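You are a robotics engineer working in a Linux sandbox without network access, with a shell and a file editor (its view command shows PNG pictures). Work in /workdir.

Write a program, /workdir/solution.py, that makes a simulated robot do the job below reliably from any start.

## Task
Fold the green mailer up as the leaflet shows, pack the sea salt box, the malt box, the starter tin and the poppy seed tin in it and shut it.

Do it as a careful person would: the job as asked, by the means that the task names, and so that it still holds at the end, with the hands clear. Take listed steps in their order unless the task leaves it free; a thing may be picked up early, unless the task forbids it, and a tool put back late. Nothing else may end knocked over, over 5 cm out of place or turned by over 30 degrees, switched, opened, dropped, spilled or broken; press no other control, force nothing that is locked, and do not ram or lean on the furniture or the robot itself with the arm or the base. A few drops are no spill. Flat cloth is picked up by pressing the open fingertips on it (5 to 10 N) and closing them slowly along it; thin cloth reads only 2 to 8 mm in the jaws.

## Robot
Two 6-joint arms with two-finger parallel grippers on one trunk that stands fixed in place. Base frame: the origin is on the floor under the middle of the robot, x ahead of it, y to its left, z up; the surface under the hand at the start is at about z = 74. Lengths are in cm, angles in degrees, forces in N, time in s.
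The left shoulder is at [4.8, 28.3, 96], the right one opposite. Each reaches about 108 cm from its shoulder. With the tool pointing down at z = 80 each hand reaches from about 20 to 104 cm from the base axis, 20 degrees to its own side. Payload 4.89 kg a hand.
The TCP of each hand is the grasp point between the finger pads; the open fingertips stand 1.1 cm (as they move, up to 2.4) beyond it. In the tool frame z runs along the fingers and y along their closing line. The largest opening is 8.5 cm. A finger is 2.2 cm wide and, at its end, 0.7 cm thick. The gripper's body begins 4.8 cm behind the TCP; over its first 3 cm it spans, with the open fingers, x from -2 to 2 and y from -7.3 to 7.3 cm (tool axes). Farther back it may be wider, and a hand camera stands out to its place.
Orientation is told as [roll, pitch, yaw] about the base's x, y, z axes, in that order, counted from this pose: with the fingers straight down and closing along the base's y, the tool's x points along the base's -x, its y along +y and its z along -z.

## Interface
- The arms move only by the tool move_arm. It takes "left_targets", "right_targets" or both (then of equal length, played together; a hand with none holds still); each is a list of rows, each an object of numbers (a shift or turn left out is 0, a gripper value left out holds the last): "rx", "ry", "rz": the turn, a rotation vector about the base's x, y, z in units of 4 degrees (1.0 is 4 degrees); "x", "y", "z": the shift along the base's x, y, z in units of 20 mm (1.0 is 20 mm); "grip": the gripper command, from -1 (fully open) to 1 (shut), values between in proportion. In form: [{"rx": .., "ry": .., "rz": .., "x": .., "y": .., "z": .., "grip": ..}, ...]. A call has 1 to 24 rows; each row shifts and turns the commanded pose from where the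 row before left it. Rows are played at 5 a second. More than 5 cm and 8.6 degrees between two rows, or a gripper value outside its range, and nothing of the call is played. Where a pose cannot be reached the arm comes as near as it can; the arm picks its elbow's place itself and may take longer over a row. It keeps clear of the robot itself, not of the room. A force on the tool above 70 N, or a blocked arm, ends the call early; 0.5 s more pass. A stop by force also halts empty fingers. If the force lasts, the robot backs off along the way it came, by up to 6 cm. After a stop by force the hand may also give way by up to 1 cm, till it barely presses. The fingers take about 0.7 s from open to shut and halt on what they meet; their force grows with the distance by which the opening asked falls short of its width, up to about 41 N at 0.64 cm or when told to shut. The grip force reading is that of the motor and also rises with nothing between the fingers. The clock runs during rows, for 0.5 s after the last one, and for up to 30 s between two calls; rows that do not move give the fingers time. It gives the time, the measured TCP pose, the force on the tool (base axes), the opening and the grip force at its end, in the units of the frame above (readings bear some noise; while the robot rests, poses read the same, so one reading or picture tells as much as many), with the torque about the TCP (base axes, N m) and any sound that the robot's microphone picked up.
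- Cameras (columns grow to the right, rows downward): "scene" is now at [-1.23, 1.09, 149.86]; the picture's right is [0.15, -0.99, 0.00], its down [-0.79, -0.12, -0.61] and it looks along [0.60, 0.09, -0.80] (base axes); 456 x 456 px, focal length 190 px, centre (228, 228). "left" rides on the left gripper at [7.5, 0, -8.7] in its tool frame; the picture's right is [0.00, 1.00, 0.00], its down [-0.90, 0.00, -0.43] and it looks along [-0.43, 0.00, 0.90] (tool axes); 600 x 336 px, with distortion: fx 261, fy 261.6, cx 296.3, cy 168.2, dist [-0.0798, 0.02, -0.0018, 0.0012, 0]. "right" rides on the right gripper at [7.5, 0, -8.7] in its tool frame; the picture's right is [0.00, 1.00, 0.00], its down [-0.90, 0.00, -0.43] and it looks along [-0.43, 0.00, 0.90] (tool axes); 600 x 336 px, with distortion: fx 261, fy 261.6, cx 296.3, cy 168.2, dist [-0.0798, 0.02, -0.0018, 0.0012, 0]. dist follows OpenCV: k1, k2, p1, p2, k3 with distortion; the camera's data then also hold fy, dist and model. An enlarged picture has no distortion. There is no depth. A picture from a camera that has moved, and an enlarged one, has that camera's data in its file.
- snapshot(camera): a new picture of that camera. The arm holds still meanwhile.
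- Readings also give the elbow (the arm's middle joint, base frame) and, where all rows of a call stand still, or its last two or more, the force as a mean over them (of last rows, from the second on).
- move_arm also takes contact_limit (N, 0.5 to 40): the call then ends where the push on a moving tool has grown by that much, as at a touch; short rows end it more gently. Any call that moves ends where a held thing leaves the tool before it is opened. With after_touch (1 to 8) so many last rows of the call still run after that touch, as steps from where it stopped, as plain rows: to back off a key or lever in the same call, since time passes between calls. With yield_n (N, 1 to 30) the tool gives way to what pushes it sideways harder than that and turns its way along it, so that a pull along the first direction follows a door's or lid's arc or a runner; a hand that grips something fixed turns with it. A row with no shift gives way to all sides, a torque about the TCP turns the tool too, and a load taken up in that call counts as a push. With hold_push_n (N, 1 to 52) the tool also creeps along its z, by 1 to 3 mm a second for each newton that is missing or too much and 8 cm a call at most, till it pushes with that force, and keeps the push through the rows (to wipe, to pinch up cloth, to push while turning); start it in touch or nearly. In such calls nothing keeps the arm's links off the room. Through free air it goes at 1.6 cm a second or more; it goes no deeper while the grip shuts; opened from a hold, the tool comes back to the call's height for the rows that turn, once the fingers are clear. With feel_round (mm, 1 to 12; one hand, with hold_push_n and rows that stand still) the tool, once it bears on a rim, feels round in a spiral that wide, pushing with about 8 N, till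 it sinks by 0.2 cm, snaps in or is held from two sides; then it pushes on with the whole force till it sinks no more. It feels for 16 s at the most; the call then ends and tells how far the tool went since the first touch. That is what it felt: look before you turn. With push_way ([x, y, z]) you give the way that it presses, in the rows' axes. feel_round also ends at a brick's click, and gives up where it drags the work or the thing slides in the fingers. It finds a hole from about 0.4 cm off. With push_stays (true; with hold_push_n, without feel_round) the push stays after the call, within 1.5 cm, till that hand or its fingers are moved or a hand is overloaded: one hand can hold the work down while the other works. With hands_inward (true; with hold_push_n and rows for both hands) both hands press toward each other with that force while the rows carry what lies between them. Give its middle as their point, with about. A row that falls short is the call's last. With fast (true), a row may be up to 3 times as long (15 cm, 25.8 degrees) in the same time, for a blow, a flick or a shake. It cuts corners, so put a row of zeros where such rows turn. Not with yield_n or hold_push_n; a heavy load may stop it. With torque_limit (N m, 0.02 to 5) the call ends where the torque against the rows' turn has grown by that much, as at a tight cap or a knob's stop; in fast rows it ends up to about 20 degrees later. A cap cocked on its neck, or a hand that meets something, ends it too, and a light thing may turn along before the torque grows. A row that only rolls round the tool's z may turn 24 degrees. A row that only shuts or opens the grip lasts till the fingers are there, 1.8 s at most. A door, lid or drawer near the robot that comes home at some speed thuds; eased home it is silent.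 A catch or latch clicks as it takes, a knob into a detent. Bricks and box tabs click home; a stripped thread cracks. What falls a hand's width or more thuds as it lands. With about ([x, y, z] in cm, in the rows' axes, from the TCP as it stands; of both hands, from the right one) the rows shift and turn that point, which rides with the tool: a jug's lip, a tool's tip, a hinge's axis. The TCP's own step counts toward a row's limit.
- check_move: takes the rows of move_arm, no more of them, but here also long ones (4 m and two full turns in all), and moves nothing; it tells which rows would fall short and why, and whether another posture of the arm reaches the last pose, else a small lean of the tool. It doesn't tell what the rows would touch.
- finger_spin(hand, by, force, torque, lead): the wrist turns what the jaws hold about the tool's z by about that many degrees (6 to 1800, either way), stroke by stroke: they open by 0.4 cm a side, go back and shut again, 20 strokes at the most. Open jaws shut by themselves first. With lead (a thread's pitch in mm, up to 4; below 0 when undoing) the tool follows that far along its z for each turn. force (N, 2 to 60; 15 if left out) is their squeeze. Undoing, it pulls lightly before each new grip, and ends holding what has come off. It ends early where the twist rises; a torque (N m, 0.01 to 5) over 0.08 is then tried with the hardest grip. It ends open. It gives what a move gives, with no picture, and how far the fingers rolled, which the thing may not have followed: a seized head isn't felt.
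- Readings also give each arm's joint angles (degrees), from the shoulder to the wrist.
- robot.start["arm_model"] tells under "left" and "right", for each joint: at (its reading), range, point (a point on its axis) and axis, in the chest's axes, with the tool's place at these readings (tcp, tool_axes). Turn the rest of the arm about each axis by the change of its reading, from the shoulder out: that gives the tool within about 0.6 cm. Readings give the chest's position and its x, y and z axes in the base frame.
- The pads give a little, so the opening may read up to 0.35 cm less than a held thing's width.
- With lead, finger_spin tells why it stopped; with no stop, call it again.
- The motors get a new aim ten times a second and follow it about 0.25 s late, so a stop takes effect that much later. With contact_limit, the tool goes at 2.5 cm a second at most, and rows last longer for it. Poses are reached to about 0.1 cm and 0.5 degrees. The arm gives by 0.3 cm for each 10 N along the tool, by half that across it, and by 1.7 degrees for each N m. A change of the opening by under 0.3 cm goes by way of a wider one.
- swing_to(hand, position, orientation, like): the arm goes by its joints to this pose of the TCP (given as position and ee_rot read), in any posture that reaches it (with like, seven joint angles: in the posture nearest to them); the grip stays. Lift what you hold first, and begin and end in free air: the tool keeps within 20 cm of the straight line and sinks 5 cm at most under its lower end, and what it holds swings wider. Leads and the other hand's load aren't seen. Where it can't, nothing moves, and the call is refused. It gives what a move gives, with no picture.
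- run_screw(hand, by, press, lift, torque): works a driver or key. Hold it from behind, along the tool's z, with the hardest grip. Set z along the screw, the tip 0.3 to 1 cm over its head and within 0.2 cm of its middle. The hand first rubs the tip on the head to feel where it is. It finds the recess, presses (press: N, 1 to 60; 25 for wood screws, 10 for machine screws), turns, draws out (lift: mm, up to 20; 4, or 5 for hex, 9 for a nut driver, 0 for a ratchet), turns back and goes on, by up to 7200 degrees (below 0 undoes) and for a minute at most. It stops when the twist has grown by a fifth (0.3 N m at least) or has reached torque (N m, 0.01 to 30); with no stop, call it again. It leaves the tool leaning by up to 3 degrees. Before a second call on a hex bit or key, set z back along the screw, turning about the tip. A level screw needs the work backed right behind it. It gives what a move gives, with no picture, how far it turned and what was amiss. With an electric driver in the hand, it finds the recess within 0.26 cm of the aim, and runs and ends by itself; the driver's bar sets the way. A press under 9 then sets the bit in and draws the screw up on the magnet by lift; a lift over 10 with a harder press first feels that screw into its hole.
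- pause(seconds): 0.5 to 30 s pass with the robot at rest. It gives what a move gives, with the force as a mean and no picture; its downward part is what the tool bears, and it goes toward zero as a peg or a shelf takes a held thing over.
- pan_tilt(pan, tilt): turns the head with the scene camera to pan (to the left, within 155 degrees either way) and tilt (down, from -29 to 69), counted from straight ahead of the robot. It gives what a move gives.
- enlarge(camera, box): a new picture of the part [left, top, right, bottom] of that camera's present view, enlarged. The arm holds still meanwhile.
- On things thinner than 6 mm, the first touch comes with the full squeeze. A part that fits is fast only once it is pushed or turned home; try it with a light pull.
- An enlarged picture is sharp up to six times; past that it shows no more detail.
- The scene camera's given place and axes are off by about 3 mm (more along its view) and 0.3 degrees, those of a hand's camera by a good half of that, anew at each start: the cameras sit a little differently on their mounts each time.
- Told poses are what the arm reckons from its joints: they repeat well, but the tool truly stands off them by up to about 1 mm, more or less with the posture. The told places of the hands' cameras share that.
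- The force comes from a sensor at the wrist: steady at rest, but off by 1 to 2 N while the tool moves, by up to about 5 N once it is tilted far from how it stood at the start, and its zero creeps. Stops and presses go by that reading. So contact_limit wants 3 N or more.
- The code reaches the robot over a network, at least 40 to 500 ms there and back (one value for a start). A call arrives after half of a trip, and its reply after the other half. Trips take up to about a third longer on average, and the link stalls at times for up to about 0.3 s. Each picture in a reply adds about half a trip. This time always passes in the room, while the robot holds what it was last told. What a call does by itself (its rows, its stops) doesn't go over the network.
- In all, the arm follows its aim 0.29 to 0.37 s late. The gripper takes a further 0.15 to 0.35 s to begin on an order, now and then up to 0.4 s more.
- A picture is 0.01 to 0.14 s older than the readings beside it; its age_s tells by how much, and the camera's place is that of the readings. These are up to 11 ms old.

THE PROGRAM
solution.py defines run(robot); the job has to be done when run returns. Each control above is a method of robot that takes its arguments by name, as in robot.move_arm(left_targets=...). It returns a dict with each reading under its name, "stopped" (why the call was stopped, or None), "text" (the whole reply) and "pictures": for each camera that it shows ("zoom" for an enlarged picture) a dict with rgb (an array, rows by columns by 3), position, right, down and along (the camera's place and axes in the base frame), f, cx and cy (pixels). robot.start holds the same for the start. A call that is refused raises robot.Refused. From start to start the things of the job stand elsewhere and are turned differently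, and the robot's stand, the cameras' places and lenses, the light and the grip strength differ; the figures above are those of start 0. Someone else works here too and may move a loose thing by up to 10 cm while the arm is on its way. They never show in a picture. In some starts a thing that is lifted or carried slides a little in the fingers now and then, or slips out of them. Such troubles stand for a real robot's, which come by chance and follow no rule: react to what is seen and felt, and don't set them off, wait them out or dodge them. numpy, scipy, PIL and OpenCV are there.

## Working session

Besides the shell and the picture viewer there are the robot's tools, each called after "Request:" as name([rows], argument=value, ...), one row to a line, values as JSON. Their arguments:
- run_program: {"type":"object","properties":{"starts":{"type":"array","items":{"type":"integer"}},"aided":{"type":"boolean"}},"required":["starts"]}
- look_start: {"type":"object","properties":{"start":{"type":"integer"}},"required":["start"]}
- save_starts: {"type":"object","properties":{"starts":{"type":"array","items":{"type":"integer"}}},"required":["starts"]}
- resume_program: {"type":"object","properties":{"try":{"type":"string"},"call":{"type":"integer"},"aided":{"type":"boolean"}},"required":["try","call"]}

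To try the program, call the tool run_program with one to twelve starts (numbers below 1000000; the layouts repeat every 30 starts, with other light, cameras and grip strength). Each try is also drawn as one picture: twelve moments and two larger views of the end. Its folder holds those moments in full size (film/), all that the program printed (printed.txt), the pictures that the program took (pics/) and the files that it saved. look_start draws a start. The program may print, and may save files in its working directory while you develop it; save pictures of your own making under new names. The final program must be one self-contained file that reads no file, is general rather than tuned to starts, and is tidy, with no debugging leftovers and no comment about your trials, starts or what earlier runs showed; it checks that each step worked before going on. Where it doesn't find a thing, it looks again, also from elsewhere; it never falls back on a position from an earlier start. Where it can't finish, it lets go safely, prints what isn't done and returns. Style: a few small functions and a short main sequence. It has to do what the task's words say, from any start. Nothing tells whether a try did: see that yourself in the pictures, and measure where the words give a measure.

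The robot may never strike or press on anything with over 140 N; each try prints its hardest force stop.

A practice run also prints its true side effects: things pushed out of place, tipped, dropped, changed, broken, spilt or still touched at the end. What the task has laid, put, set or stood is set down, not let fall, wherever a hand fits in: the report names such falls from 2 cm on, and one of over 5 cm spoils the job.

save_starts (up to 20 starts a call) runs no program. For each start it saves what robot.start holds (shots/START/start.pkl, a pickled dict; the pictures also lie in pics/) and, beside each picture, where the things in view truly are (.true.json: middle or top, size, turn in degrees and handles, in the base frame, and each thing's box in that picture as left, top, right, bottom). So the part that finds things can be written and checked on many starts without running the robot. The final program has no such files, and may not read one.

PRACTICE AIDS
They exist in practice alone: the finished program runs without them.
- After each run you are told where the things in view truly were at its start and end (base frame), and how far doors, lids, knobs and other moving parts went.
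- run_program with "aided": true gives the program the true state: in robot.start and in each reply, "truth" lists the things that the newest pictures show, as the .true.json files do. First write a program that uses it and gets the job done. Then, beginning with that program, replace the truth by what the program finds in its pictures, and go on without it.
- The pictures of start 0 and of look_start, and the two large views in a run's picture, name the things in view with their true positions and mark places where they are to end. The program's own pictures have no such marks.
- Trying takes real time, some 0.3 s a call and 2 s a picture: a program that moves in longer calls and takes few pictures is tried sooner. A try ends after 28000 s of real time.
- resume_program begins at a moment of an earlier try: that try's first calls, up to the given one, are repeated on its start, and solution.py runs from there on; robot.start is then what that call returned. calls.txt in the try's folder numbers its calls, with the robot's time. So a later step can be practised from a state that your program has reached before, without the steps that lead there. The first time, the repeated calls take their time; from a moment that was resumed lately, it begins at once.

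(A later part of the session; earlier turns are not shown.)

Request:
run_program(starts=[723,744,765,779,793,800,807,814,821,828,835,842], aided=true)

```text
start 723: the program ran to its end; ended at 823 s after 384 calls; force stops 0; side effects: none; picture: runs/130_start723/film.png
truly, at the start (base frame, cm): green mailer middle [84.8, 6.6, 74.1], turned 107.0 degrees; sea salt box middle [81.3, 36.2, 74.9], turned -132.0 degrees; green mailer inside top [84.4, 6.4, 74.3], turned 107.0 degrees; malt box middle [81.0, -30.3, 74.9], turned -109.0 degrees; starter tin middle [99.5, 38.4, 74.9], turned 44.0 degrees; poppy seed tin middle [80.5, -20.4, 74.9], turned -87.0 degrees; green mailer left lid wing middle [71.8, -8.3, 74.1], turned to 0.0 degrees (shut 90.0, open 0.0); green mailer right lid wing middle [65.7, 11.7, 74.1], turned to 0.0 degrees (shut 90.0, open 0.0); green mailer right back ear middle [73.6, 15.0, 74.1], turned to 0.0 degrees (shut 90.0, open 0.0); green mailer right inner wall middle [79.3, 24.8, 74.1], turned to 0.0 degrees (shut 90.0, open 0.0); green mailer left back ear middle [80.2, -6.7, 74.1], turned to 0.0 degrees (shut 90.0, open 0.0); green mailer tuck flap middle [61.2, -0.6, 74.1], turned to -0.0 degrees (shut 90.0, open 0.0); green mailer right wall top middle [80.2, 21.7, 74.1], turned to 0.0 degrees (shut 90.0, open 0.0); green mailer lid middle [68.8, 1.7, 74.1], turned to -0.0 degrees (shut 90.0, open 0.0); green mailer right outer wall middle [81.2, 18.4, 74.1], turned to -0.0 degrees (shut 90.0, open 0.0); blue handle middle [75.9, 51.0, 77.0], turned 0.0 degrees
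truly, at the end (base frame, cm): green mailer middle [77.9, 1.6, 74.1], turned -95.0 degrees; sea salt box middle [78.3, 4.5, 75.2], turned 175.0 degrees; green mailer inside top [78.3, 1.6, 74.3], turned -95.0 degrees; malt box middle [77.9, -1.2, 75.2], turned 176.0 degrees; starter tin middle [78.3, 5.0, 77.1], turned 39.0 degrees; poppy seed tin middle [77.6, -1.7, 77.1], turned -96.0 degrees; green mailer right wall top middle [77.1, -7.4, 80.3], turned to 84.1 degrees (shut 90.0, open 0.0); green mailer left wall top middle [78.6, 10.6, 80.3], turned to 86.0 degrees (shut 90.0, open 0.0); green mailer right front ear middle [73.8, -7.1, 77.3], turned to 89.4 degrees (shut 90.0, open 0.0); green mailer left front ear middle [75.3, 10.9, 77.3], turned to 89.5 degrees (shut 90.0, open 0.0); green mailer right outer wall middle [77.1, -7.7, 77.2], turned to 89.6 degrees (shut 90.0, open 0.0); green mailer left outer wall middle [78.6, 11.0, 77.2], turned to 89.5 degrees (shut 90.0, open 0.0); green mailer right inner wall middle [77.2, -7.0, 77.3], turned to 95.2 degrees (shut 90.0, open 0.0); green mailer left inner wall middle [78.6, 10.2, 77.3], turned to 93.3 degrees (shut 90.0, open 0.0); green mailer left lid wing middle [78.8, 9.8, 77.8], turned to 89.0 degrees (shut 90.0, open 0.0); green mailer right lid wing middle [77.4, -6.4, 77.8], turned to 95.1 degrees (shut 90.0, open 0.0)
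truly, parts that move: green mailer left lid wing turns from 90 (shut) to 0 (open) degrees: 0 at the start, 0 to 154.8 on the way, 89 at the end; green mailer right lid wing turns from 90 (shut) to 0 (open) degrees: 0 at the start, -0.2 to 162.2 on the way, 95.1 at the end; green mailer right back ear turns from 90 (shut) to 0 (open) degrees: 0 at the start, -72.1 to 159.9 on the way, 89.5 at the end; green mailer right inner wall turns from 90 (shut) to 0 (open) degrees: 0 at the start, 0 to 99.2 on the way, 95.2 at the end; green mailer left back ear turns from 90 (shut) to 0 (open) degrees: 0 at the start, -72.1 to 158 on the way, 89.5 at the end; green mailer tuck flap turns from 90 (shut) to 0 (open) degrees: -0 at the start, -0 to 112.3 on the way, 86.8 at the end; green mailer right wall top turns from 90 (shut) to 0 (open) degrees: 0 at the start, -0.6 to 99.3 on the way, 84.1 at the end; green mailer lid turns from 90 (shut) to 0 (open) degrees: -0 at the start, -5.6 to 92.5 on the way, 92.4 at the end
ALL DONE err [-0.10 0.05] 0.4 | BW=90 FW=83 LBE=90 LFE=90 LIW=93 LLW=89 LOW=90 LWT=86 LID=92 RBE=90 RFE=89 RIW=95 RLW=95 ROW=90 RWT=84 TF=87 sea [-2.8 0.1 1.2] malt[2.9 0.2 1.2] star[-3.3 0.1 3.1] popp[3.4 -0.1 3.1]

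start 744: the program ran to its end; ended at 715 s after 368 calls; force stops 0; side effects: none; picture: runs/130_start744/film.png
truly, at the start (base frame, cm): green mailer middle [87.2, 2.8, 74.1], turned 71.0 degrees; sea salt box middle [87.1, 32.6, 74.9], turned 88.0 degrees; green mailer inside top [86.8, 2.9, 74.3], turned 71.0 degrees; malt box middle [74.9, -23.4, 74.9], turned -82.0 degrees; starter tin middle [70.0, 31.5, 74.9], turned 13.0 degrees; poppy seed tin middle [88.7, -35.2, 74.9], turned 128.0 degrees; blue handle middle [75.9, 41.0, 77.0], turned 0.0 degrees; red handle middle [85.9, 40.0, 77.0], turned 0.0 degrees; yellow handle middle [74.9, 49.5, 77.0], turned 0.0 degrees; green handle middle [84.9, 48.5, 77.0], turned 0.0 degrees; green mailer right lid wing middle [74.8, 18.3, 74.1], turned to 0.0 degrees (shut 90.0, open 0.0); carrying post middle [96.4, 46.0, 80.8], turned -90.0 degrees; green mailer right back ear middle [83.1, 16.3, 74.1], turned to 0.0 degrees (shut 90.0, open 0.0); green mailer tuck flap middle [63.9, 11.0, 74.1], turned to -0.0 degrees (shut 90.0, open 0.0); green mailer right inner wall middle [93.6, 20.8, 74.1], turned to 0.0 degrees (shut 90.0, open 0.0); green mailer lid middle [71.4, 8.4, 74.1], turned to -0.0 degrees (shut 90.0, open 0.0)
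truly, at the end (base frame, cm): green mailer middle [78.8, -1.9, 74.1], turned -93.0 degrees; sea salt box middle [79.2, 1.2, 75.2], turned -2.0 degrees; green mailer inside top [79.2, -1.9, 74.3], turned -93.0 degrees; malt box middle [79.3, -5.1, 75.2], turned -2.0 degrees; starter tin middle [78.9, 1.4, 77.1], turned 10.0 degrees; poppy seed tin middle [79.2, -5.8, 77.1], turned 127.0 degrees; blue handle middle [75.9, 41.0, 77.0], turned 0.0 degrees; green mailer left wall top middle [79.2, 7.1, 80.3], turned to 83.4 degrees (shut 90.0, open 0.0); green mailer right wall top middle [78.4, -10.9, 80.3], turned to 82.4 degrees (shut 90.0, open 0.0); green mailer left front ear middle [75.9, 7.3, 77.3], turned to 89.5 degrees (shut 90.0, open 0.0); green mailer right front ear middle [75.0, -10.7, 77.3], turned to 89.4 degrees (shut 90.0, open 0.0); green mailer left outer wall middle [79.3, 7.5, 77.2], turned to 89.6 degrees (shut 90.0, open 0.0); green mailer right outer wall middle [78.4, -11.2, 77.2], turned to 89.6 degrees (shut 90.0, open 0.0); green mailer left inner wall middle [79.2, 6.8, 77.3], turned to 95.9 degrees (shut 90.0, open 0.0); green mailer left lid wing middle [79.3, 6.4, 77.8], turned to 89.0 degrees (shut 90.0, open 0.0); red handle middle [85.9, 40.0, 77.0], turned 0.0 degrees
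truly, parts that move: green mailer right lid wing turns from 90 (shut) to 0 (open) degrees: 0 at the start, -0.1 to 162.3 on the way, 92.2 at the end; green mailer right back ear turns from 90 (shut) to 0 (open) degrees: 0 at the start, -65.4 to 157.4 on the way, 89.5 at the end; green mailer tuck flap turns from 90 (shut) to 0 (open) degrees: -0 at the start, -0 to 114.5 on the way, 87.6 at the end; green mailer right inner wall turns from 90 (shut) to 0 (open) degrees: 0 at the start, 0 to 109.9 on the way, 96.8 at the end; green mailer lid turns from 90 (shut) to 0 (open) degrees: -0 at the start, -5.1 to 91.7 on the way, 91.7 at the end; green mailer back wall turns from 90 (shut) to 0 (open) degrees: -0 at the start, -0.4 to 159.9 on the way, 90.8 at the end; green mailer left lid wing turns from 90 (shut) to 0 (open) degrees: 0 at the start, 0 to 159.3 on the way, 89 at the end; green mailer left back ear turns from 90 (shut) to 0 (open) degrees: 0 at the start, -65.4 to 160.4 on the way, 89.5 at the end
ALL DONE err [0.19 0.05] 0.1 | BW=91 FW=83 LBE=90 LFE=90 LIW=96 LLW=89 LOW=90 LWT=83 LID=92 RBE=90 RFE=89 RIW=97 RLW=92 ROW=90 RWT=82 TF=88 sea [-3.3 0.2 1.2] malt[3.0 0.6 1.2] star[-3.5 -0.1 3.1] popp[3.7 0.6 3.1]

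start 765: the program ran to its end; ended at 696 s after 331 calls; force stops 0; side effects: none; picture: runs/130_start765/film.png
truly, at the start (base frame, cm): green mailer middle [74.9, -10.8, 74.1], turned -111.0 degrees; sea salt box middle [85.9, 18.6, 74.9], turned 160.0 degrees; green mailer inside top [75.3, -10.9, 74.3], turned -111.0 degrees; malt box middle [73.2, -38.1, 74.9], turned 157.0 degrees; starter tin middle [69.2, 27.4, 74.9], turned -33.0 degrees; poppy seed tin middle [101.4, -38.0, 74.9], turned 55.0 degrees; green mailer right inner wall middle [68.1, -28.6, 74.1], turned to 0.0 degrees (shut 90.0, open 0.0); green mailer right wall top middle [69.3, -25.5, 74.1], turned to 0.0 degrees (shut 90.0, open 0.0); green mailer left front ear middle [71.2, 2.8, 74.1], turned to -0.0 degrees (shut 90.0, open 0.0); green mailer right outer wall middle [70.5, -22.3, 74.1], turned to -0.0 degrees (shut 90.0, open 0.0); green mailer right back ear middle [78.6, -24.3, 74.1], turned to 0.0 degrees (shut 90.0, open 0.0); blue handle middle [70.9, 36.0, 77.0], turned 0.0 degrees; green mailer right lid wing middle [86.9, -26.5, 74.1], turned to 0.0 degrees (shut 90.0, open 0.0); green mailer right front ear middle [63.1, -18.4, 74.1], turned to -0.0 degrees (shut 90.0, open 0.0); green mailer front wall middle [67.0, -7.8, 74.1], turned to 0.0 degrees (shut 90.0, open 0.0); green mailer left wall top middle [80.5, 4.0, 74.1], turned to 0.0 degrees (shut 90.0, open 0.0)
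truly, at the end (base frame, cm): green mailer middle [73.7, -7.3, 74.1], turned -91.0 degrees; sea salt box middle [74.1, -4.4, 75.2], turned -180.0 degrees; green mailer inside top [74.1, -7.3, 74.3], turned -91.0 degrees; malt box middle [74.2, -10.2, 75.2], turned -180.0 degrees; starter tin middle [74.0, -3.7, 77.1], turned -74.0 degrees; blue handle middle [70.9, 36.0, 77.0], turned 0.0 degrees; green mailer left wall top middle [73.8, 1.7, 80.3], turned to 82.0 degrees (shut 90.0, open 0.0); green mailer right wall top middle [73.6, -16.4, 80.3], turned to 83.5 degrees (shut 90.0, open 0.0); green mailer left front ear middle [70.4, 1.7, 77.3], turned to 89.4 degrees (shut 90.0, open 0.0); green mailer right front ear middle [70.2, -16.3, 77.3], turned to 89.6 degrees (shut 90.0, open 0.0); green mailer left outer wall middle [73.8, 2.0, 77.2], turned to 89.6 degrees (shut 90.0, open 0.0); green mailer right outer wall middle [73.6, -16.7, 77.2], turned to 89.6 degrees (shut 90.0, open 0.0); green mailer left inner wall middle [73.8, 1.3, 77.3], turned to 97.3 degrees (shut 90.0, open 0.0); green mailer right inner wall middle [73.6, -16.0, 77.3], turned to 95.7 degrees (shut 90.0, open 0.0); green mailer left lid wing middle [73.9, 0.9, 77.8], turned to 89.0 degrees (shut 90.0, open 0.0); green mailer right lid wing middle [73.7, -15.4, 77.8], turned to 92.9 degrees (shut 90.0, open 0.0)
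truly, parts that move: green mailer right inner wall turns from 90 (shut) to 0 (open) degrees: 0 at the start, 0 to 106.6 on the way, 95.7 at the end; green mailer right wall top turns from 90 (shut) to 0 (open) degrees: 0 at the start, 0 to 98.2 on the way, 83.5 at the end; green mailer left front ear turns from 90 (shut) to 0 (open) degrees: -0 at the start, -0 to 166 on the way, 89.4 at the end; green mailer right outer wall turns from 90 (shut) to 0 (open) degrees: -0 at the start, -0 to 90 on the way, 89.6 at the end; green mailer right back ear turns from 90 (shut) to 0 (open) degrees: 0 at the start, -72.6 to 158.8 on the way, 89.5 at the end; green mailer right lid wing turns from 90 (shut) to 0 (open) degrees: 0 at the start, -0.1 to 166.8 on the way, 92.9 at the end; green mailer right front ear turns from 90 (shut) to 0 (open) degrees: -0 at the start, -0 to 167.7 on the way, 89.6 at the end; green mailer front wall turns from 90 (shut) to 0 (open) degrees: 0 at the start, -3.1 to 89.7 on the way, 83 at the end
ALL DONE err [0.07 0.04] 0.4 | BW=91 FW=83 LBE=90 LFE=89 LIW=97 LLW=89 LOW=90 LWT=82 LID=92 RBE=90 RFE=90 RIW=96 RLW=93 ROW=90 RWT=84 TF=88 sea [-3.0 0.3 1.2] malt[2.8 0.5 1.2] star[-3.7 0.2 3.1] popp[3.4 0.3 3.1]

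start 779: the program ran to its end; ended at 774 s after 337 calls; force stops 0; side effects: none; picture: runs/130_start779/film.png
truly, at the start (base frame, cm): green mailer middle [71.7, -2.0, 74.1], turned -108.0 degrees; sea salt box middle [83.9, 25.4, 74.9], turned -82.0 degrees; green mailer inside top [72.1, -2.2, 74.3], turned -108.0 degrees; malt box middle [85.7, -37.2, 74.9], turned 107.0 degrees; starter tin middle [66.4, 22.0, 74.9], turned 131.0 degrees; poppy seed tin middle [76.4, -37.3, 74.9], turned -77.0 degrees; green mailer left front ear middle [67.2, 11.3, 74.1], turned to -0.0 degrees (shut 90.0, open 0.0); green mailer front wall middle [63.7, 0.5, 74.1], turned to 0.0 degrees (shut 90.0, open 0.0); green mailer left wall top middle [76.5, 13.0, 74.1], turned to 0.0 degrees (shut 90.0, open 0.0); green mailer left outer wall middle [75.4, 9.8, 74.1], turned to -0.0 degrees (shut 90.0, open 0.0); green mailer left inner wall middle [77.5, 16.2, 74.1], turned to 0.0 degrees (shut 90.0, open 0.0); green mailer right inner wall middle [66.0, -20.3, 74.1], turned to 0.0 degrees (shut 90.0, open 0.0); blue handle middle [70.9, 41.0, 77.0], turned 0.0 degrees; green mailer right wall top middle [67.0, -17.1, 74.1], turned to 0.0 degrees (shut 90.0, open 0.0); green mailer right outer wall middle [68.0, -13.9, 74.1], turned to -0.0 degrees (shut 90.0, open 0.0); green mailer left back ear middle [83.1, 6.3, 74.1], turned to 0.0 degrees (shut 90.0, open 0.0)
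truly, at the end (base frame, cm): green mailer middle [73.7, -5.3, 74.1], turned -89.0 degrees; sea salt box middle [74.0, -2.4, 75.2], turned 1.0 degrees; green mailer inside top [74.1, -5.3, 74.3], turned -89.0 degrees; malt box middle [74.0, -8.2, 75.2], turned -178.0 degrees; starter tin middle [73.9, -1.8, 77.1], turned 122.0 degrees; green mailer left wall top middle [73.6, 3.8, 80.3], turned to 83.1 degrees (shut 90.0, open 0.0); green mailer right wall top middle [73.8, -14.3, 80.3], turned to 82.8 degrees (shut 90.0, open 0.0); green mailer left front ear middle [70.2, 3.7, 77.3], turned to 89.5 degrees (shut 90.0, open 0.0); green mailer right front ear middle [70.4, -14.3, 77.3], turned to 89.5 degrees (shut 90.0, open 0.0); green mailer left outer wall middle [73.6, 4.1, 77.2], turned to 89.6 degrees (shut 90.0, open 0.0); green mailer right outer wall middle [73.8, -14.6, 77.2], turned to 89.6 degrees (shut 90.0, open 0.0); green mailer left inner wall middle [73.6, 3.4, 77.3], turned to 96.1 degrees (shut 90.0, open 0.0); green mailer right inner wall middle [73.8, -13.9, 77.3], turned to 96.5 degrees (shut 90.0, open 0.0); green mailer left lid wing middle [73.7, 3.0, 77.8], turned to 89.0 degrees (shut 90.0, open 0.0); blue handle middle [70.9, 41.0, 77.0], turned 0.0 degrees; green mailer right lid wing middle [73.9, -13.3, 77.8], turned to 92.9 degrees (shut 90.0, open 0.0)
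truly, parts that move: green mailer left front ear turns from 90 (shut) to 0 (open) degrees: -0 at the start, -0 to 166.7 on the way, 89.5 at the end; green mailer front wall turns from 90 (shut) to 0 (open) degrees: 0 at the start, -2.9 to 90 on the way, 83 at the end; green mailer left wall top turns from 90 (shut) to 0 (open) degrees: 0 at the start, -0.5 to 98.7 on the way, 83.1 at the end; green mailer left outer wall turns from 90 (shut) to 0 (open) degrees: -0 at the start, -0 to 89.9 on the way, 89.6 at the end; green mailer left inner wall turns from 90 (shut) to 0 (open) degrees: 0 at the start, 0 to 100.2 on the way, 96.1 at the end; green mailer right inner wall turns from 90 (shut) to 0 (open) degrees: 0 at the start, 0 to 109.6 on the way, 96.5 at the end; green mailer right wall top turns from 90 (shut) to 0 (open) degrees: 0 at the start, 0 to 99.2 on the way, 82.8 at the end; green mailer right outer wall turns from 90 (shut) to 0 (open) degrees: -0 at the start, -0 to 90.3 on the way, 89.6 at the end
ALL DONE err [-0.05 0.07] -0.4 | BW=91 FW=83 LBE=90 LFE=90 LIW=96 LLW=89 LOW=90 LWT=83 LID=91 RBE=90 RFE=90 RIW=96 RLW=93 ROW=90 RWT=83 TF=88 sea [-2.8 0.3 1.2] malt[3.0 0.2 1.2] star[-3.4 0.2 3.1] popp[3.6 0.1 3.1]

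start 793: the program ran to its end; ended at 696 s after 374 calls; force stops 0; side effects: none; picture: runs/130_start793/film.png
truly, at the start (base frame, cm): green mailer middle [73.3, -0.8, 74.1], turned -92.0 degrees; sea salt box middle [98.5, 17.3, 74.9], turned -87.0 degrees; green mailer inside top [73.7, -0.8, 74.3], turned -92.0 degrees; malt box middle [95.3, -21.2, 74.9], turned -102.0 degrees; starter tin middle [73.9, 34.3, 74.9], turned 20.0 degrees; poppy seed tin middle [79.3, -27.0, 74.9], turned -51.0 degrees; blue handle middle [70.9, 41.0, 77.0], turned 0.0 degrees; green mailer right inner wall middle [72.7, -19.9, 74.1], turned to 0.0 degrees (shut 90.0, open 0.0); red handle middle [80.9, 40.0, 77.0], turned 0.0 degrees; green mailer left inner wall middle [73.8, 18.3, 74.1], turned to 0.0 degrees (shut 90.0, open 0.0); green mailer right wall top middle [72.8, -16.6, 74.1], turned to 0.0 degrees (shut 90.0, open 0.0); yellow handle middle [69.9, 49.5, 77.0], turned 0.0 degrees; green mailer right front ear middle [64.6, -11.9, 74.1], turned to -0.0 degrees (shut 90.0, open 0.0); green mailer left wall top middle [73.7, 14.9, 74.1], turned to 0.0 degrees (shut 90.0, open 0.0); green mailer right outer wall middle [72.9, -13.2, 74.1], turned to -0.0 degrees (shut 90.0, open 0.0); green mailer left front ear middle [65.3, 10.8, 74.1], turned to -0.0 degrees (shut 90.0, open 0.0)
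truly, at the end (base frame, cm): green mailer middle [73.8, -0.6, 74.1], turned -89.0 degrees; sea salt box middle [73.9, 2.3, 75.2], turned -179.0 degrees; green mailer inside top [74.2, -0.6, 74.3], turned -89.0 degrees; malt box middle [74.4, -3.7, 75.2], turned -177.0 degrees; starter tin middle [73.8, 2.8, 77.1], turned 21.0 degrees; poppy seed tin middle [74.3, -4.2, 77.1], turned -48.0 degrees; blue handle middle [70.9, 41.0, 77.0], turned -2.0 degrees; green mailer left wall top middle [73.7, 8.4, 80.3], turned to 85.2 degrees (shut 90.0, open 0.0); green mailer right wall top middle [73.9, -9.6, 80.3], turned to 82.4 degrees (shut 90.0, open 0.0); green mailer left front ear middle [70.3, 8.4, 77.3], turned to 89.5 degrees (shut 90.0, open 0.0); green mailer right front ear middle [70.5, -9.6, 77.3], turned to 89.4 degrees (shut 90.0, open 0.0); green mailer left outer wall middle [73.7, 8.8, 77.2], turned to 89.5 degrees (shut 90.0, open 0.0); green mailer right outer wall middle [73.9, -9.9, 77.2], turned to 89.6 degrees (shut 90.0, open 0.0); green mailer left inner wall middle [73.7, 8.0, 77.3], turned to 94.1 degrees (shut 90.0, open 0.0); green mailer left lid wing middle [73.8, 7.6, 77.8], turned to 89.0 degrees (shut 90.0, open 0.0); green mailer right inner wall middle [73.9, -9.2, 77.3], turned to 96.8 degrees (shut 90.0, open 0.0)
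truly, parts that move: green mailer right inner wall turns from 90 (shut) to 0 (open) degrees: 0 at the start, 0 to 109.5 on the way, 96.8 at the end; green mailer left inner wall turns from 90 (shut) to 0 (open) degrees: 0 at the start, 0 to 109.5 on the way, 94.1 at the end; green mailer right wall top turns from 90 (shut) to 0 (open) degrees: 0 at the start, 0 to 97.9 on the way, 82.4 at the end; green mailer right front ear turns from 90 (shut) to 0 (open) degrees: -0 at the start, -0 to 167.1 on the way, 89.4 at the end; green mailer left wall top turns from 90 (shut) to 0 (open) degrees: 0 at the start, -0.6 to 98.6 on the way, 85.2 at the end; green mailer right outer wall turns from 90 (shut) to 0 (open) degrees: -0 at the start, -0 to 90 on the way, 89.6 at the end; green mailer left front ear turns from 90 (shut) to 0 (open) degrees: -0 at the start, -0 to 167.5 on the way, 89.5 at the end; green mailer right back ear turns from 90 (shut) to 0 (open) degrees: 0 at the start, -62.2 to 156.5 on the way, 89.5 at the end
ALL DONE err [0.07 0.02] -0.6 | BW=91 FW=83 LBE=90 LFE=90 LIW=94 LLW=89 LOW=90 LWT=85 LID=91 RBE=90 RFE=89 RIW=97 RLW=92 ROW=90 RWT=82 TF=88 sea [-3.0 0.1 1.2] malt[3.0 0.6 1.2] star[-3.5 0.0 3.1] popp[3.5 0.5 3.1]

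start 800: the program ran to its end; ended at 617 s after 339 calls; force stops 0; side effects: none; picture: runs/130_start800/film.png
truly, at the start (base frame, cm): green mailer middle [76.1, -5.8, 74.1], turned -115.0 degrees; sea salt box middle [72.1, 31.0, 74.9], turned -129.0 degrees; green mailer inside top [76.5, -5.9, 74.3], turned -115.0 degrees; malt box middle [86.9, -35.5, 74.9], turned 171.0 degrees; starter tin middle [89.8, 23.2, 74.9], turned 129.0 degrees; poppy seed tin middle [101.3, -34.0, 74.9], turned 5.0 degrees; blue handle middle [75.9, 41.0, 77.0], turned 0.0 degrees; green mailer left front ear middle [73.3, 8.0, 74.1], turned to -0.0 degrees (shut 90.0, open 0.0); green mailer right inner wall middle [68.1, -23.1, 74.1], turned to 0.0 degrees (shut 90.0, open 0.0); green mailer left inner wall middle [84.0, 11.6, 74.1], turned to 0.0 degrees (shut 90.0, open 0.0); green mailer left wall top middle [82.7, 8.6, 74.1], turned to 0.0 degrees (shut 90.0, open 0.0); red handle middle [85.9, 40.0, 77.0], turned 0.0 degrees; green mailer right wall top middle [69.5, -20.1, 74.1], turned to 0.0 degrees (shut 90.0, open 0.0); green mailer left outer wall middle [81.3, 5.5, 74.1], turned to -0.0 degrees (shut 90.0, open 0.0); yellow handle middle [74.9, 49.5, 77.0], turned 0.0 degrees; green mailer right outer wall middle [70.9, -17.0, 74.1], turned to -0.0 degrees (shut 90.0, open 0.0)
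truly, at the end (base frame, cm): green mailer middle [78.9, -3.7, 74.1], turned -93.0 degrees; sea salt box middle [79.3, -0.9, 75.2], turned 176.0 degrees; green mailer inside top [79.3, -3.7, 74.3], turned -93.0 degrees; malt box middle [79.1, -6.6, 75.2], turned 177.0 degrees; starter tin middle [79.3, -0.1, 77.1], turned 120.0 degrees; blue handle middle [75.9, 41.0, 77.0], turned 0.0 degrees; green mailer left wall top middle [79.4, 5.3, 80.2], turned to 93.9 degrees (shut 90.0, open 0.0); green mailer right wall top middle [78.3, -12.7, 80.3], turned to 81.9 degrees (shut 90.0, open 0.0); green mailer left front ear middle [76.1, 5.5, 77.3], turned to 89.4 degrees (shut 90.0, open 0.0); green mailer right front ear middle [75.1, -12.5, 77.3], turned to 89.4 degrees (shut 90.0, open 0.0); green mailer left outer wall middle [79.4, 5.7, 77.2], turned to 89.6 degrees (shut 90.0, open 0.0); green mailer right outer wall middle [78.3, -13.0, 77.2], turned to 89.6 degrees (shut 90.0, open 0.0); green mailer left inner wall middle [79.3, 5.0, 77.2], turned to 85.4 degrees (shut 90.0, open 0.0); green mailer left lid wing middle [79.4, 4.5, 77.8], turned to 89.0 degrees (shut 90.0, open 0.0); green mailer right inner wall middle [78.4, -12.3, 77.3], turned to 97.3 degrees (shut 90.0, open 0.0); green mailer right lid wing middle [78.5, -11.8, 77.8], turned to 92.9 degrees (shut 90.0, open 0.0)
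truly, parts that move: green mailer left front ear turns from 90 (shut) to 0 (open) degrees: -0 at the start, -0 to 165.5 on the way, 89.4 at the end; green mailer right inner wall turns from 90 (shut) to 0 (open) degrees: 0 at the start, 0 to 109.6 on the way, 97.3 at the end; green mailer left inner wall turns from 90 (shut) to 0 (open) degrees: 0 at the start, 0 to 100.5 on the way, 85.4 at the end; green mailer left wall top turns from 90 (shut) to 0 (open) degrees: 0 at the start, -0.6 to 99.1 on the way, 93.9 at the end; green mailer right wall top turns from 90 (shut) to 0 (open) degrees: 0 at the start, 0 to 98.3 on the way, 81.9 at the end; green mailer left outer wall turns from 90 (shut) to 0 (open) degrees: -0 at the start, -0 to 90.4 on the way, 89.6 at the end; green mailer right outer wall turns from 90 (shut) to 0 (open) degrees: -0 at the start, -0 to 90.2 on the way, 89.6 at the end; green mailer right front ear turns from 90 (shut) to 0 (open) degrees: -0 at the start, -0 to 166.7 on the way, 89.4 at the end
ALL DONE err [0.03 0.13] -0.7 | BW=91 FW=85 LBE=90 LFE=89 LIW=85 LLW=89 LOW=90 LWT=94 LID=91 RBE=90 RFE=89 RIW=97 RLW=93 ROW=90 RWT=82 TF=88 sea [-2.8 0.1 1.2] malt[2.9 0.3 1.2] star[-3.6 0.0 3.1] popp[3.4 -0.0 3.1]

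start 807: the program ran to its end; ended at 849 s after 436 calls; force stops 0; side effects: none; picture: runs/130_start807/film.png
truly, at the start (base frame, cm): green mailer middle [82.5, 7.1, 74.1], turned 58.0 degrees; sea salt box middle [84.7, 31.1, 74.9], turned 159.0 degrees; green mailer inside top [82.2, 7.3, 74.3], turned 58.0 degrees; malt box middle [90.8, -29.1, 74.9], turned -41.0 degrees; starter tin middle [78.8, 39.1, 74.9], turned 97.0 degrees; poppy seed tin middle [76.1, -28.5, 74.9], turned 124.0 degrees; green mailer right lid wing middle [73.8, 24.8, 74.1], turned to 0.0 degrees (shut 90.0, open 0.0); green mailer tuck flap middle [61.6, 20.2, 74.1], turned to -0.0 degrees (shut 90.0, open 0.0); green mailer lid middle [68.3, 16.0, 74.1], turned to -0.0 degrees (shut 90.0, open 0.0); green mailer right back ear middle [81.5, 21.1, 74.1], turned to 0.0 degrees (shut 90.0, open 0.0); green mailer back wall middle [75.3, 11.6, 74.1], turned to -0.0 degrees (shut 90.0, open 0.0); blue handle middle [75.9, 51.0, 77.0], turned 0.0 degrees; green mailer left lid wing middle [62.7, 7.1, 74.1], turned to 0.0 degrees (shut 90.0, open 0.0); green mailer right outer wall middle [89.1, 17.6, 74.1], turned to -0.0 degrees (shut 90.0, open 0.0); green mailer right wall top middle [90.9, 20.5, 74.1], turned to 0.0 degrees (shut 90.0, open 0.0); green mailer right inner wall middle [92.6, 23.3, 74.1], turned to 0.0 degrees (shut 90.0, open 0.0)
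truly, at the end (base frame, cm): green mailer middle [79.2, 2.0, 74.1], turned -95.0 degrees; sea salt box middle [79.7, 4.7, 75.2], turned 174.0 degrees; green mailer inside top [79.6, 2.0, 74.3], turned -95.0 degrees; malt box middle [79.2, -1.1, 75.2], turned -4.0 degrees; starter tin middle [79.8, 5.1, 77.1], turned 86.0 degrees; green mailer left wall top middle [80.0, 11.0, 80.3], turned to 81.1 degrees (shut 90.0, open 0.0); green mailer right wall top middle [78.5, -7.0, 80.3], turned to 83.1 degrees (shut 90.0, open 0.0); green mailer left front ear middle [76.6, 11.3, 77.3], turned to 89.4 degrees (shut 90.0, open 0.0); green mailer right front ear middle [75.1, -6.7, 77.3], turned to 89.7 degrees (shut 90.0, open 0.0); green mailer left outer wall middle [80.0, 11.3, 77.2], turned to 89.6 degrees (shut 90.0, open 0.0); green mailer right outer wall middle [78.4, -7.3, 77.2], turned to 89.6 degrees (shut 90.0, open 0.0); green mailer left inner wall middle [80.0, 10.6, 77.4], turned to 98.1 degrees (shut 90.0, open 0.0); green mailer left lid wing middle [80.0, 10.2, 77.8], turned to 89.0 degrees (shut 90.0, open 0.0); green mailer right inner wall middle [78.5, -6.6, 77.3], turned to 96.2 degrees (shut 90.0, open 0.0); green mailer right lid wing middle [78.6, -6.1, 77.8], turned to 92.5 degrees (shut 90.0, open 0.0); blue handle middle [75.9, 51.0, 77.0], turned 0.0 degrees
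truly, parts that move: green mailer right lid wing turns from 90 (shut) to 0 (open) degrees: 0 at the start, -0.1 to 161.7 on the way, 92.5 at the end; green mailer tuck flap turns from 90 (shut) to 0 (open) degrees: -0 at the start, -0 to 112.8 on the way, 88.1 at the end; green mailer lid turns from 90 (shut) to 0 (open) degrees: -0 at the start, -4.6 to 91.3 on the way, 91.3 at the end; green mailer right back ear turns from 90 (shut) to 0 (open) degrees: 0 at the start, -65.2 to 157.2 on the way, 89.5 at the end; green mailer back wall turns from 90 (shut) to 0 (open) degrees: -0 at the start, -0.3 to 159.8 on the way, 91.3 at the end; green mailer left lid wing turns from 90 (shut) to 0 (open) degrees: 0 at the start, 0 to 161.4 on the way, 89 at the end; green mailer right outer wall turns from 90 (shut) to 0 (open) degrees: -0 at the start, -0 to 90 on the way, 89.6 at the end; green mailer right wall top turns from 90 (shut) to 0 (open) degrees: 0 at the start, -0.5 to 98.6 on the way, 83.1 at the end
ALL DONE err [0.18 0.17] -0.1 | BW=91 FW=83 LBE=90 LFE=89 LIW=98 LLW=89 LOW=90 LWT=81 LID=91 RBE=90 RFE=90 RIW=96 RLW=92 ROW=90 RWT=83 TF=88 sea [-2.9 0.1 1.2] malt[2.9 0.1 1.2] star[-3.3 0.2 3.1] popp[3.5 0.3 3.1]

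start 814: the program ran to its end; ended at 725 s after 329 calls; force stops 0; side effects: none; picture: runs/130_start814/film.png
truly, at the start (base frame, cm): green mailer middle [75.7, 7.0, 74.1], turned -95.0 degrees; sea salt box middle [95.3, 34.7, 74.9], turned -99.0 degrees; green mailer inside top [76.1, 7.0, 74.3], turned -95.0 degrees; malt box middle [67.9, -25.3, 74.9], turned -175.0 degrees; starter tin middle [71.2, 38.0, 74.9], turned 126.0 degrees; poppy seed tin middle [83.9, -13.9, 74.9], turned -163.0 degrees; green mailer right inner wall middle [74.0, -12.0, 74.1], turned to 0.0 degrees (shut 90.0, open 0.0); green mailer right wall top middle [74.3, -8.7, 74.1], turned to 0.0 degrees (shut 90.0, open 0.0); green mailer right front ear middle [66.4, -3.5, 74.1], turned to -0.0 degrees (shut 90.0, open 0.0); green mailer right outer wall middle [74.6, -5.3, 74.1], turned to -0.0 degrees (shut 90.0, open 0.0); green mailer left front ear middle [68.5, 19.1, 74.1], turned to -0.0 degrees (shut 90.0, open 0.0); green mailer left inner wall middle [77.4, 26.1, 74.1], turned to 0.0 degrees (shut 90.0, open 0.0); green mailer left wall top middle [77.1, 22.8, 74.1], turned to 0.0 degrees (shut 90.0, open 0.0); green mailer left outer wall middle [76.8, 19.4, 74.1], turned to -0.0 degrees (shut 90.0, open 0.0); green mailer right back ear middle [83.0, -5.0, 74.1], turned to 0.0 degrees (shut 90.0, open 0.0); blue handle middle [70.9, 56.0, 77.0], turned 0.0 degrees
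truly, at the end (base frame, cm): green mailer middle [73.7, 4.0, 74.1], turned -94.0 degrees; sea salt box middle [73.8, 6.9, 75.2], turned 176.0 degrees; green mailer inside top [74.1, 4.0, 74.3], turned -94.0 degrees; malt box middle [73.8, 1.1, 75.2], turned 177.0 degrees; starter tin middle [73.9, 7.5, 77.1], turned 123.0 degrees; poppy seed tin middle [73.5, 0.6, 77.1], turned -166.0 degrees; green mailer right wall top middle [73.0, -5.0, 80.3], turned to 83.0 degrees (shut 90.0, open 0.0); green mailer left wall top middle [74.3, 13.0, 80.3], turned to 82.2 degrees (shut 90.0, open 0.0); green mailer right front ear middle [69.6, -4.7, 77.3], turned to 89.7 degrees (shut 90.0, open 0.0); green mailer left front ear middle [70.9, 13.3, 77.3], turned to 89.4 degrees (shut 90.0, open 0.0); green mailer right outer wall middle [73.0, -5.3, 77.2], turned to 89.6 degrees (shut 90.0, open 0.0); green mailer left outer wall middle [74.4, 13.4, 77.2], turned to 89.6 degrees (shut 90.0, open 0.0); green mailer right inner wall middle [73.0, -4.6, 77.3], turned to 96.2 degrees (shut 90.0, open 0.0); green mailer left inner wall middle [74.3, 12.6, 77.3], turned to 97.0 degrees (shut 90.0, open 0.0); green mailer left lid wing middle [74.5, 12.2, 77.8], turned to 89.0 degrees (shut 90.0, open 0.0); green mailer right lid wing middle [73.2, -4.0, 77.8], turned to 94.3 degrees (shut 90.0, open 0.0)
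truly, parts that move: green mailer right inner wall turns from 90 (shut) to 0 (open) degrees: 0 at the start, 0 to 109.3 on the way, 96.2 at the end; green mailer right wall top turns from 90 (shut) to 0 (open) degrees: 0 at the start, -0.5 to 99 on the way, 83 at the end; green mailer right front ear turns from 90 (shut) to 0 (open) degrees: -0 at the start, -0 to 166.3 on the way, 89.7 at the end; green mailer right outer wall turns from 90 (shut) to 0 (open) degrees: -0 at the start, -0 to 90.4 on the way, 89.6 at the end; green mailer left front ear turns from 90 (shut) to 0 (open) degrees: -0 at the start, -0 to 166.8 on the way, 89.4 at the end; green mailer left inner wall turns from 90 (shut) to 0 (open) degrees: 0 at the start, 0 to 109.4 on the way, 97 at the end; green mailer left wall top turns from 90 (shut) to 0 (open) degrees: 0 at the start, 0 to 99.1 on the way, 82.2 at the end; green mailer left outer wall turns from 90 (shut) to 0 (open) degrees: -0 at the start, -0 to 90.2 on the way, 89.6 at the end
ALL DONE err [-0.07 0.04] -0.5 | BW=90 FW=83 LBE=90 LFE=89 LIW=97 LLW=89 LOW=90 LWT=82 LID=92 RBE=90 RFE=90 RIW=96 RLW=94 ROW=90 RWT=83 TF=87 sea [-2.8 -0.2 1.2] malt[3.0 0.3 1.2] star[-3.4 -0.1 3.1] popp[3.5 0.0 3.1]

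start 821: the program ran to its end; ended at 662 s after 345 calls; force stops 0; side effects: none; picture: runs/130_start821/film.png
truly, at the start (base frame, cm): green mailer middle [74.5, -0.6, 74.1], turned -119.0 degrees; sea salt box middle [86.3, 24.2, 74.9], turned 169.0 degrees; green mailer inside top [74.9, -0.8, 74.3], turned -119.0 degrees; malt box middle [75.7, -31.4, 74.9], turned 50.0 degrees; starter tin middle [70.1, 34.3, 74.9], turned 122.0 degrees; poppy seed tin middle [84.4, -28.8, 74.9], turned -99.0 degrees; blue handle middle [70.9, 46.0, 77.0], turned 0.0 degrees; red handle middle [80.9, 45.0, 77.0], turned 0.0 degrees; green mailer right inner wall middle [65.3, -17.3, 74.1], turned to 0.0 degrees (shut 90.0, open 0.0); yellow handle middle [69.9, 54.5, 77.0], turned 0.0 degrees; green mailer right wall top middle [66.9, -14.4, 74.1], turned to 0.0 degrees (shut 90.0, open 0.0); green mailer right front ear middle [61.8, -6.5, 74.1], turned to -0.0 degrees (shut 90.0, open 0.0); green mailer left front ear middle [72.7, 13.4, 74.1], turned to -0.0 degrees (shut 90.0, open 0.0); green handle middle [79.9, 53.5, 77.0], turned 0.0 degrees; green mailer right outer wall middle [68.6, -11.5, 74.1], turned to -0.0 degrees (shut 90.0, open 0.0); carrying post middle [91.4, 51.0, 80.8], turned -90.0 degrees
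truly, at the end (base frame, cm): green mailer middle [73.6, -1.1, 74.1], turned -93.0 degrees; sea salt box middle [73.9, 1.9, 75.2], turned 177.0 degrees; green mailer inside top [74.0, -1.1, 74.3], turned -93.0 degrees; malt box middle [73.9, -4.1, 75.2], turned -2.0 degrees; starter tin middle [74.0, 2.3, 77.1], turned 125.0 degrees; poppy seed tin middle [73.8, -4.6, 77.1], turned -96.0 degrees; green mailer left wall top middle [74.1, 7.9, 80.3], turned to 84.2 degrees (shut 90.0, open 0.0); green mailer right wall top middle [73.1, -10.1, 80.3], turned to 82.8 degrees (shut 90.0, open 0.0); green mailer left front ear middle [70.7, 8.1, 77.3], turned to 89.5 degrees (shut 90.0, open 0.0); green mailer right front ear middle [69.7, -9.9, 77.3], turned to 89.4 degrees (shut 90.0, open 0.0); green mailer left outer wall middle [74.1, 8.3, 77.2], turned to 89.5 degrees (shut 90.0, open 0.0); green mailer right outer wall middle [73.1, -10.4, 77.2], turned to 89.6 degrees (shut 90.0, open 0.0); green mailer left inner wall middle [74.0, 7.5, 77.3], turned to 95.1 degrees (shut 90.0, open 0.0); green mailer left lid wing middle [74.2, 7.1, 77.8], turned to 89.0 degrees (shut 90.0, open 0.0); green mailer right inner wall middle [73.1, -9.7, 77.3], turned to 96.5 degrees (shut 90.0, open 0.0); blue handle middle [70.9, 46.0, 77.0], turned 0.0 degrees
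truly, parts that move: green mailer right inner wall turns from 90 (shut) to 0 (open) degrees: 0 at the start, 0 to 109.3 on the way, 96.5 at the end; green mailer right wall top turns from 90 (shut) to 0 (open) degrees: 0 at the start, 0 to 96.9 on the way, 82.8 at the end; green mailer right front ear turns from 90 (shut) to 0 (open) degrees: -0 at the start, -0 to 164.1 on the way, 89.4 at the end; green mailer left front ear turns from 90 (shut) to 0 (open) degrees: -0 at the start, -0 to 166.4 on the way, 89.5 at the end; green mailer right outer wall turns from 90 (shut) to 0 (open) degrees: -0 at the start, -0 to 90.3 on the way, 89.6 at the end; green mailer right back ear turns from 90 (shut) to 0 (open) degrees: 0 at the start, -58.5 to 155.9 on the way, 89.5 at the end; green mailer back wall turns from 90 (shut) to 0 (open) degrees: -0 at the start, -0.3 to 157.7 on the way, 90.4 at the end; green mailer right lid wing turns from 90 (shut) to 0 (open) degrees: 0 at the start, -0.1 to 162.3 on the way, 92.2 at the end
ALL DONE err [0.08 0.11] -0.2 | BW=90 FW=83 LBE=90 LFE=90 LIW=95 LLW=89 LOW=90 LWT=84 LID=92 RBE=90 RFE=89 RIW=96 RLW=92 ROW=90 RWT=83 TF=87 sea [-3.1 0.0 1.2] malt[2.9 0.4 1.2] star[-3.5 0.1 3.1] popp[3.4 0.3 3.1]

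start 828: the program ran to its end; ended at 766 s after 394 calls; force stops 0; side effects: none; picture: runs/130_start828/film.png
truly, at the start (base frame, cm): green mailer middle [76.7, 4.2, 74.1], turned -57.0 degrees; sea salt box middle [72.7, 32.6, 74.9], turned 118.0 degrees; green mailer inside top [77.0, 4.4, 74.3], turned -57.0 degrees; malt box middle [67.8, -14.6, 74.9], turned 101.0 degrees; starter tin middle [77.6, 42.6, 74.9], turned -97.0 degrees; poppy seed tin middle [74.8, -26.5, 74.9], turned 162.0 degrees; green mailer left inner wall middle [66.1, 20.1, 74.1], turned to 0.0 degrees (shut 90.0, open 0.0); green mailer left wall top middle [68.0, 17.4, 74.1], turned to 0.0 degrees (shut 90.0, open 0.0); green mailer left outer wall middle [69.8, 14.5, 74.1], turned to -0.0 degrees (shut 90.0, open 0.0); green mailer left front ear middle [63.5, 9.1, 74.1], turned to -0.0 degrees (shut 90.0, open 0.0); green mailer right front ear middle [76.0, -9.9, 74.1], turned to -0.0 degrees (shut 90.0, open 0.0); green mailer left back ear middle [77.3, 18.3, 74.1], turned to 0.0 degrees (shut 90.0, open 0.0); green mailer front wall middle [69.6, -0.5, 74.1], turned to 0.0 degrees (shut 90.0, open 0.0); blue handle middle [70.9, 51.0, 77.0], turned 0.0 degrees; green mailer left lid wing middle [84.9, 22.2, 74.1], turned to 0.0 degrees (shut 90.0, open 0.0)
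truly, at the end (base frame, cm): green mailer middle [74.0, 2.3, 74.1], turned -94.0 degrees; sea salt box middle [74.6, 5.0, 75.2], turned 177.0 degrees; green mailer inside top [74.4, 2.3, 74.3], turned -94.0 degrees; malt box middle [74.4, -0.9, 75.2], turned 178.0 degrees; starter tin middle [74.5, 5.6, 77.1], turned -145.0 degrees; poppy seed tin middle [74.4, -1.7, 77.1], turned 161.0 degrees; green mailer left wall top middle [74.7, 11.3, 80.3], turned to 82.0 degrees (shut 90.0, open 0.0); green mailer right wall top middle [73.4, -6.7, 80.3], turned to 84.5 degrees (shut 90.0, open 0.0); green mailer left front ear middle [71.4, 11.5, 77.3], turned to 89.4 degrees (shut 90.0, open 0.0); green mailer right front ear middle [70.0, -6.4, 77.3], turned to 89.7 degrees (shut 90.0, open 0.0); green mailer left outer wall middle [74.8, 11.6, 77.2], turned to 89.6 degrees (shut 90.0, open 0.0); green mailer right outer wall middle [73.3, -7.0, 77.2], turned to 89.6 degrees (shut 90.0, open 0.0); green mailer left inner wall middle [74.7, 10.9, 77.3], turned to 97.2 degrees (shut 90.0, open 0.0); green mailer left lid wing middle [74.8, 10.5, 77.8], turned to 89.0 degrees (shut 90.0, open 0.0); green mailer right inner wall middle [73.4, -6.3, 77.3], turned to 94.8 degrees (shut 90.0, open 0.0); green mailer right lid wing middle [73.5, -5.8, 77.8], turned to 91.7 degrees (shut 90.0, open 0.0)
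truly, parts that move: green mailer left inner wall turns from 90 (shut) to 0 (open) degrees: 0 at the start, 0 to 99.3 on the way, 97.2 at the end; green mailer left wall top turns from 90 (shut) to 0 (open) degrees: 0 at the start, 0 to 99 on the way, 82 at the end; green mailer left outer wall turns from 90 (shut) to 0 (open) degrees: -0 at the start, -0 to 90.3 on the way, 89.6 at the end; green mailer left front ear turns from 90 (shut) to 0 (open) degrees: -0 at the start, -0 to 166.1 on the way, 89.4 at the end; green mailer right front ear turns from 90 (shut) to 0 (open) degrees: -0 at the start, -0 to 165.6 on the way, 89.7 at the end; green mailer left back ear turns from 90 (shut) to 0 (open) degrees: 0 at the start, -67.6 to 160 on the way, 89.5 at the end; green mailer front wall turns from 90 (shut) to 0 (open) degrees: 0 at the start, -2.8 to 89.8 on the way, 83.1 at the end; green mailer left lid wing turns from 90 (shut) to 0 (open) degrees: 0 at the start, 0 to 157.3 on the way, 89 at the end
ALL DONE err [0.04 0.09] -1.0 | BW=91 FW=83 LBE=90 LFE=89 LIW=97 LLW=89 LOW=90 LWT=82 LID=91 RBE=90 RFE=90 RIW=95 RLW=92 ROW=90 RWT=84 TF=88 sea [-2.8 0.3 1.2] malt[3.1 0.6 1.2] star[-3.4 0.1 3.1] popp[3.9 0.7 3.1]

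start 835: the program ran to its end; ended at 668 s after 345 calls; force stops 1, the hardest at 70 N; side effects: none; picture: runs/130_start835/film.png
truly, at the start (base frame, cm): green mailer middle [72.3, -3.4, 74.1], turned -113.0 degrees; sea salt box middle [88.1, 25.3, 74.9], turned 89.0 degrees; green mailer inside top [72.7, -3.6, 74.3], turned -113.0 degrees; malt box middle [94.7, -37.6, 74.9], turned 83.0 degrees; starter tin middle [71.2, 29.8, 74.9], turned -55.0 degrees; poppy seed tin middle [67.6, -36.4, 74.9], turned -37.0 degrees; green mailer left front ear middle [69.0, 10.3, 74.1], turned to -0.0 degrees (shut 90.0, open 0.0); green mailer left wall top middle [78.4, 11.1, 74.1], turned to 0.0 degrees (shut 90.0, open 0.0); green mailer left inner wall middle [79.7, 14.2, 74.1], turned to 0.0 degrees (shut 90.0, open 0.0); green mailer left outer wall middle [77.1, 8.0, 74.1], turned to -0.0 degrees (shut 90.0, open 0.0); green mailer front wall middle [64.5, -0.2, 74.1], turned to 0.0 degrees (shut 90.0, open 0.0); green mailer right inner wall middle [64.9, -21.1, 74.1], turned to 0.0 degrees (shut 90.0, open 0.0); green mailer right wall top middle [66.2, -18.0, 74.1], turned to 0.0 degrees (shut 90.0, open 0.0); green mailer right outer wall middle [67.5, -14.9, 74.1], turned to -0.0 degrees (shut 90.0, open 0.0); green mailer right back ear middle [75.6, -17.1, 74.1], turned to 0.0 degrees (shut 90.0, open 0.0); blue handle middle [70.9, 46.0, 77.0], turned 0.0 degrees
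truly, at the end (base frame, cm): green mailer middle [73.3, -1.5, 74.1], turned -94.0 degrees; sea salt box middle [73.6, 1.7, 75.2], turned -3.0 degrees; green mailer inside top [73.7, -1.5, 74.3], turned -94.0 degrees; malt box middle [73.0, -4.4, 75.2], turned -3.0 degrees; starter tin middle [73.6, 2.0, 77.1], turned -58.0 degrees; green mailer left wall top middle [73.9, 7.5, 80.3], turned to 81.6 degrees (shut 90.0, open 0.0); green mailer right wall top middle [72.7, -10.5, 80.3], turned to 84.3 degrees (shut 90.0, open 0.0); green mailer left front ear middle [70.5, 7.7, 77.3], turned to 89.4 degrees (shut 90.0, open 0.0); green mailer right front ear middle [69.3, -10.2, 77.3], turned to 89.7 degrees (shut 90.0, open 0.0); green mailer left outer wall middle [73.9, 7.9, 77.2], turned to 89.6 degrees (shut 90.0, open 0.0); green mailer right outer wall middle [72.7, -10.8, 77.2], turned to 89.5 degrees (shut 90.0, open 0.0); green mailer left inner wall middle [73.8, 7.2, 77.4], turned to 97.6 degrees (shut 90.0, open 0.0); green mailer right inner wall middle [72.7, -10.1, 77.3], turned to 94.9 degrees (shut 90.0, open 0.0); green mailer left lid wing middle [74.0, 6.7, 77.8], turned to 89.0 degrees (shut 90.0, open 0.0); green mailer right lid wing middle [72.9, -9.6, 77.8], turned to 92.7 degrees (shut 90.0, open 0.0); blue handle middle [70.9, 46.0, 77.0], turned 0.0 degrees
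truly, parts that move: green mailer left front ear turns from 90 (shut) to 0 (open) degrees: -0 at the start, -0 to 166.9 on the way, 89.4 at the end; green mailer left wall top turns from 90 (shut) to 0 (open) degrees: 0 at the start, -0.5 to 99.4 on the way, 81.6 at the end; green mailer left inner wall turns from 90 (shut) to 0 (open) degrees: 0 at the start, 0 to 109.5 on the way, 97.6 at the end; green mailer left outer wall turns from 90 (shut) to 0 (open) degrees: -0 at the start, -0 to 90.4 on the way, 89.6 at the end; green mailer front wall turns from 90 (shut) to 0 (open) degrees: 0 at the start, -2.9 to 90 on the way, 83.1 at the end; green mailer right inner wall turns from 90 (shut) to 0 (open) degrees: 0 at the start, 0 to 109.2 on the way, 94.9 at the end; green mailer right wall top turns from 90 (shut) to 0 (open) degrees: 0 at the start, 0 to 98.2 on the way, 84.3 at the end; green mailer right outer wall turns from 90 (shut) to 0 (open) degrees: -0 at the start, -0 to 89.9 on the way, 89.5 at the end
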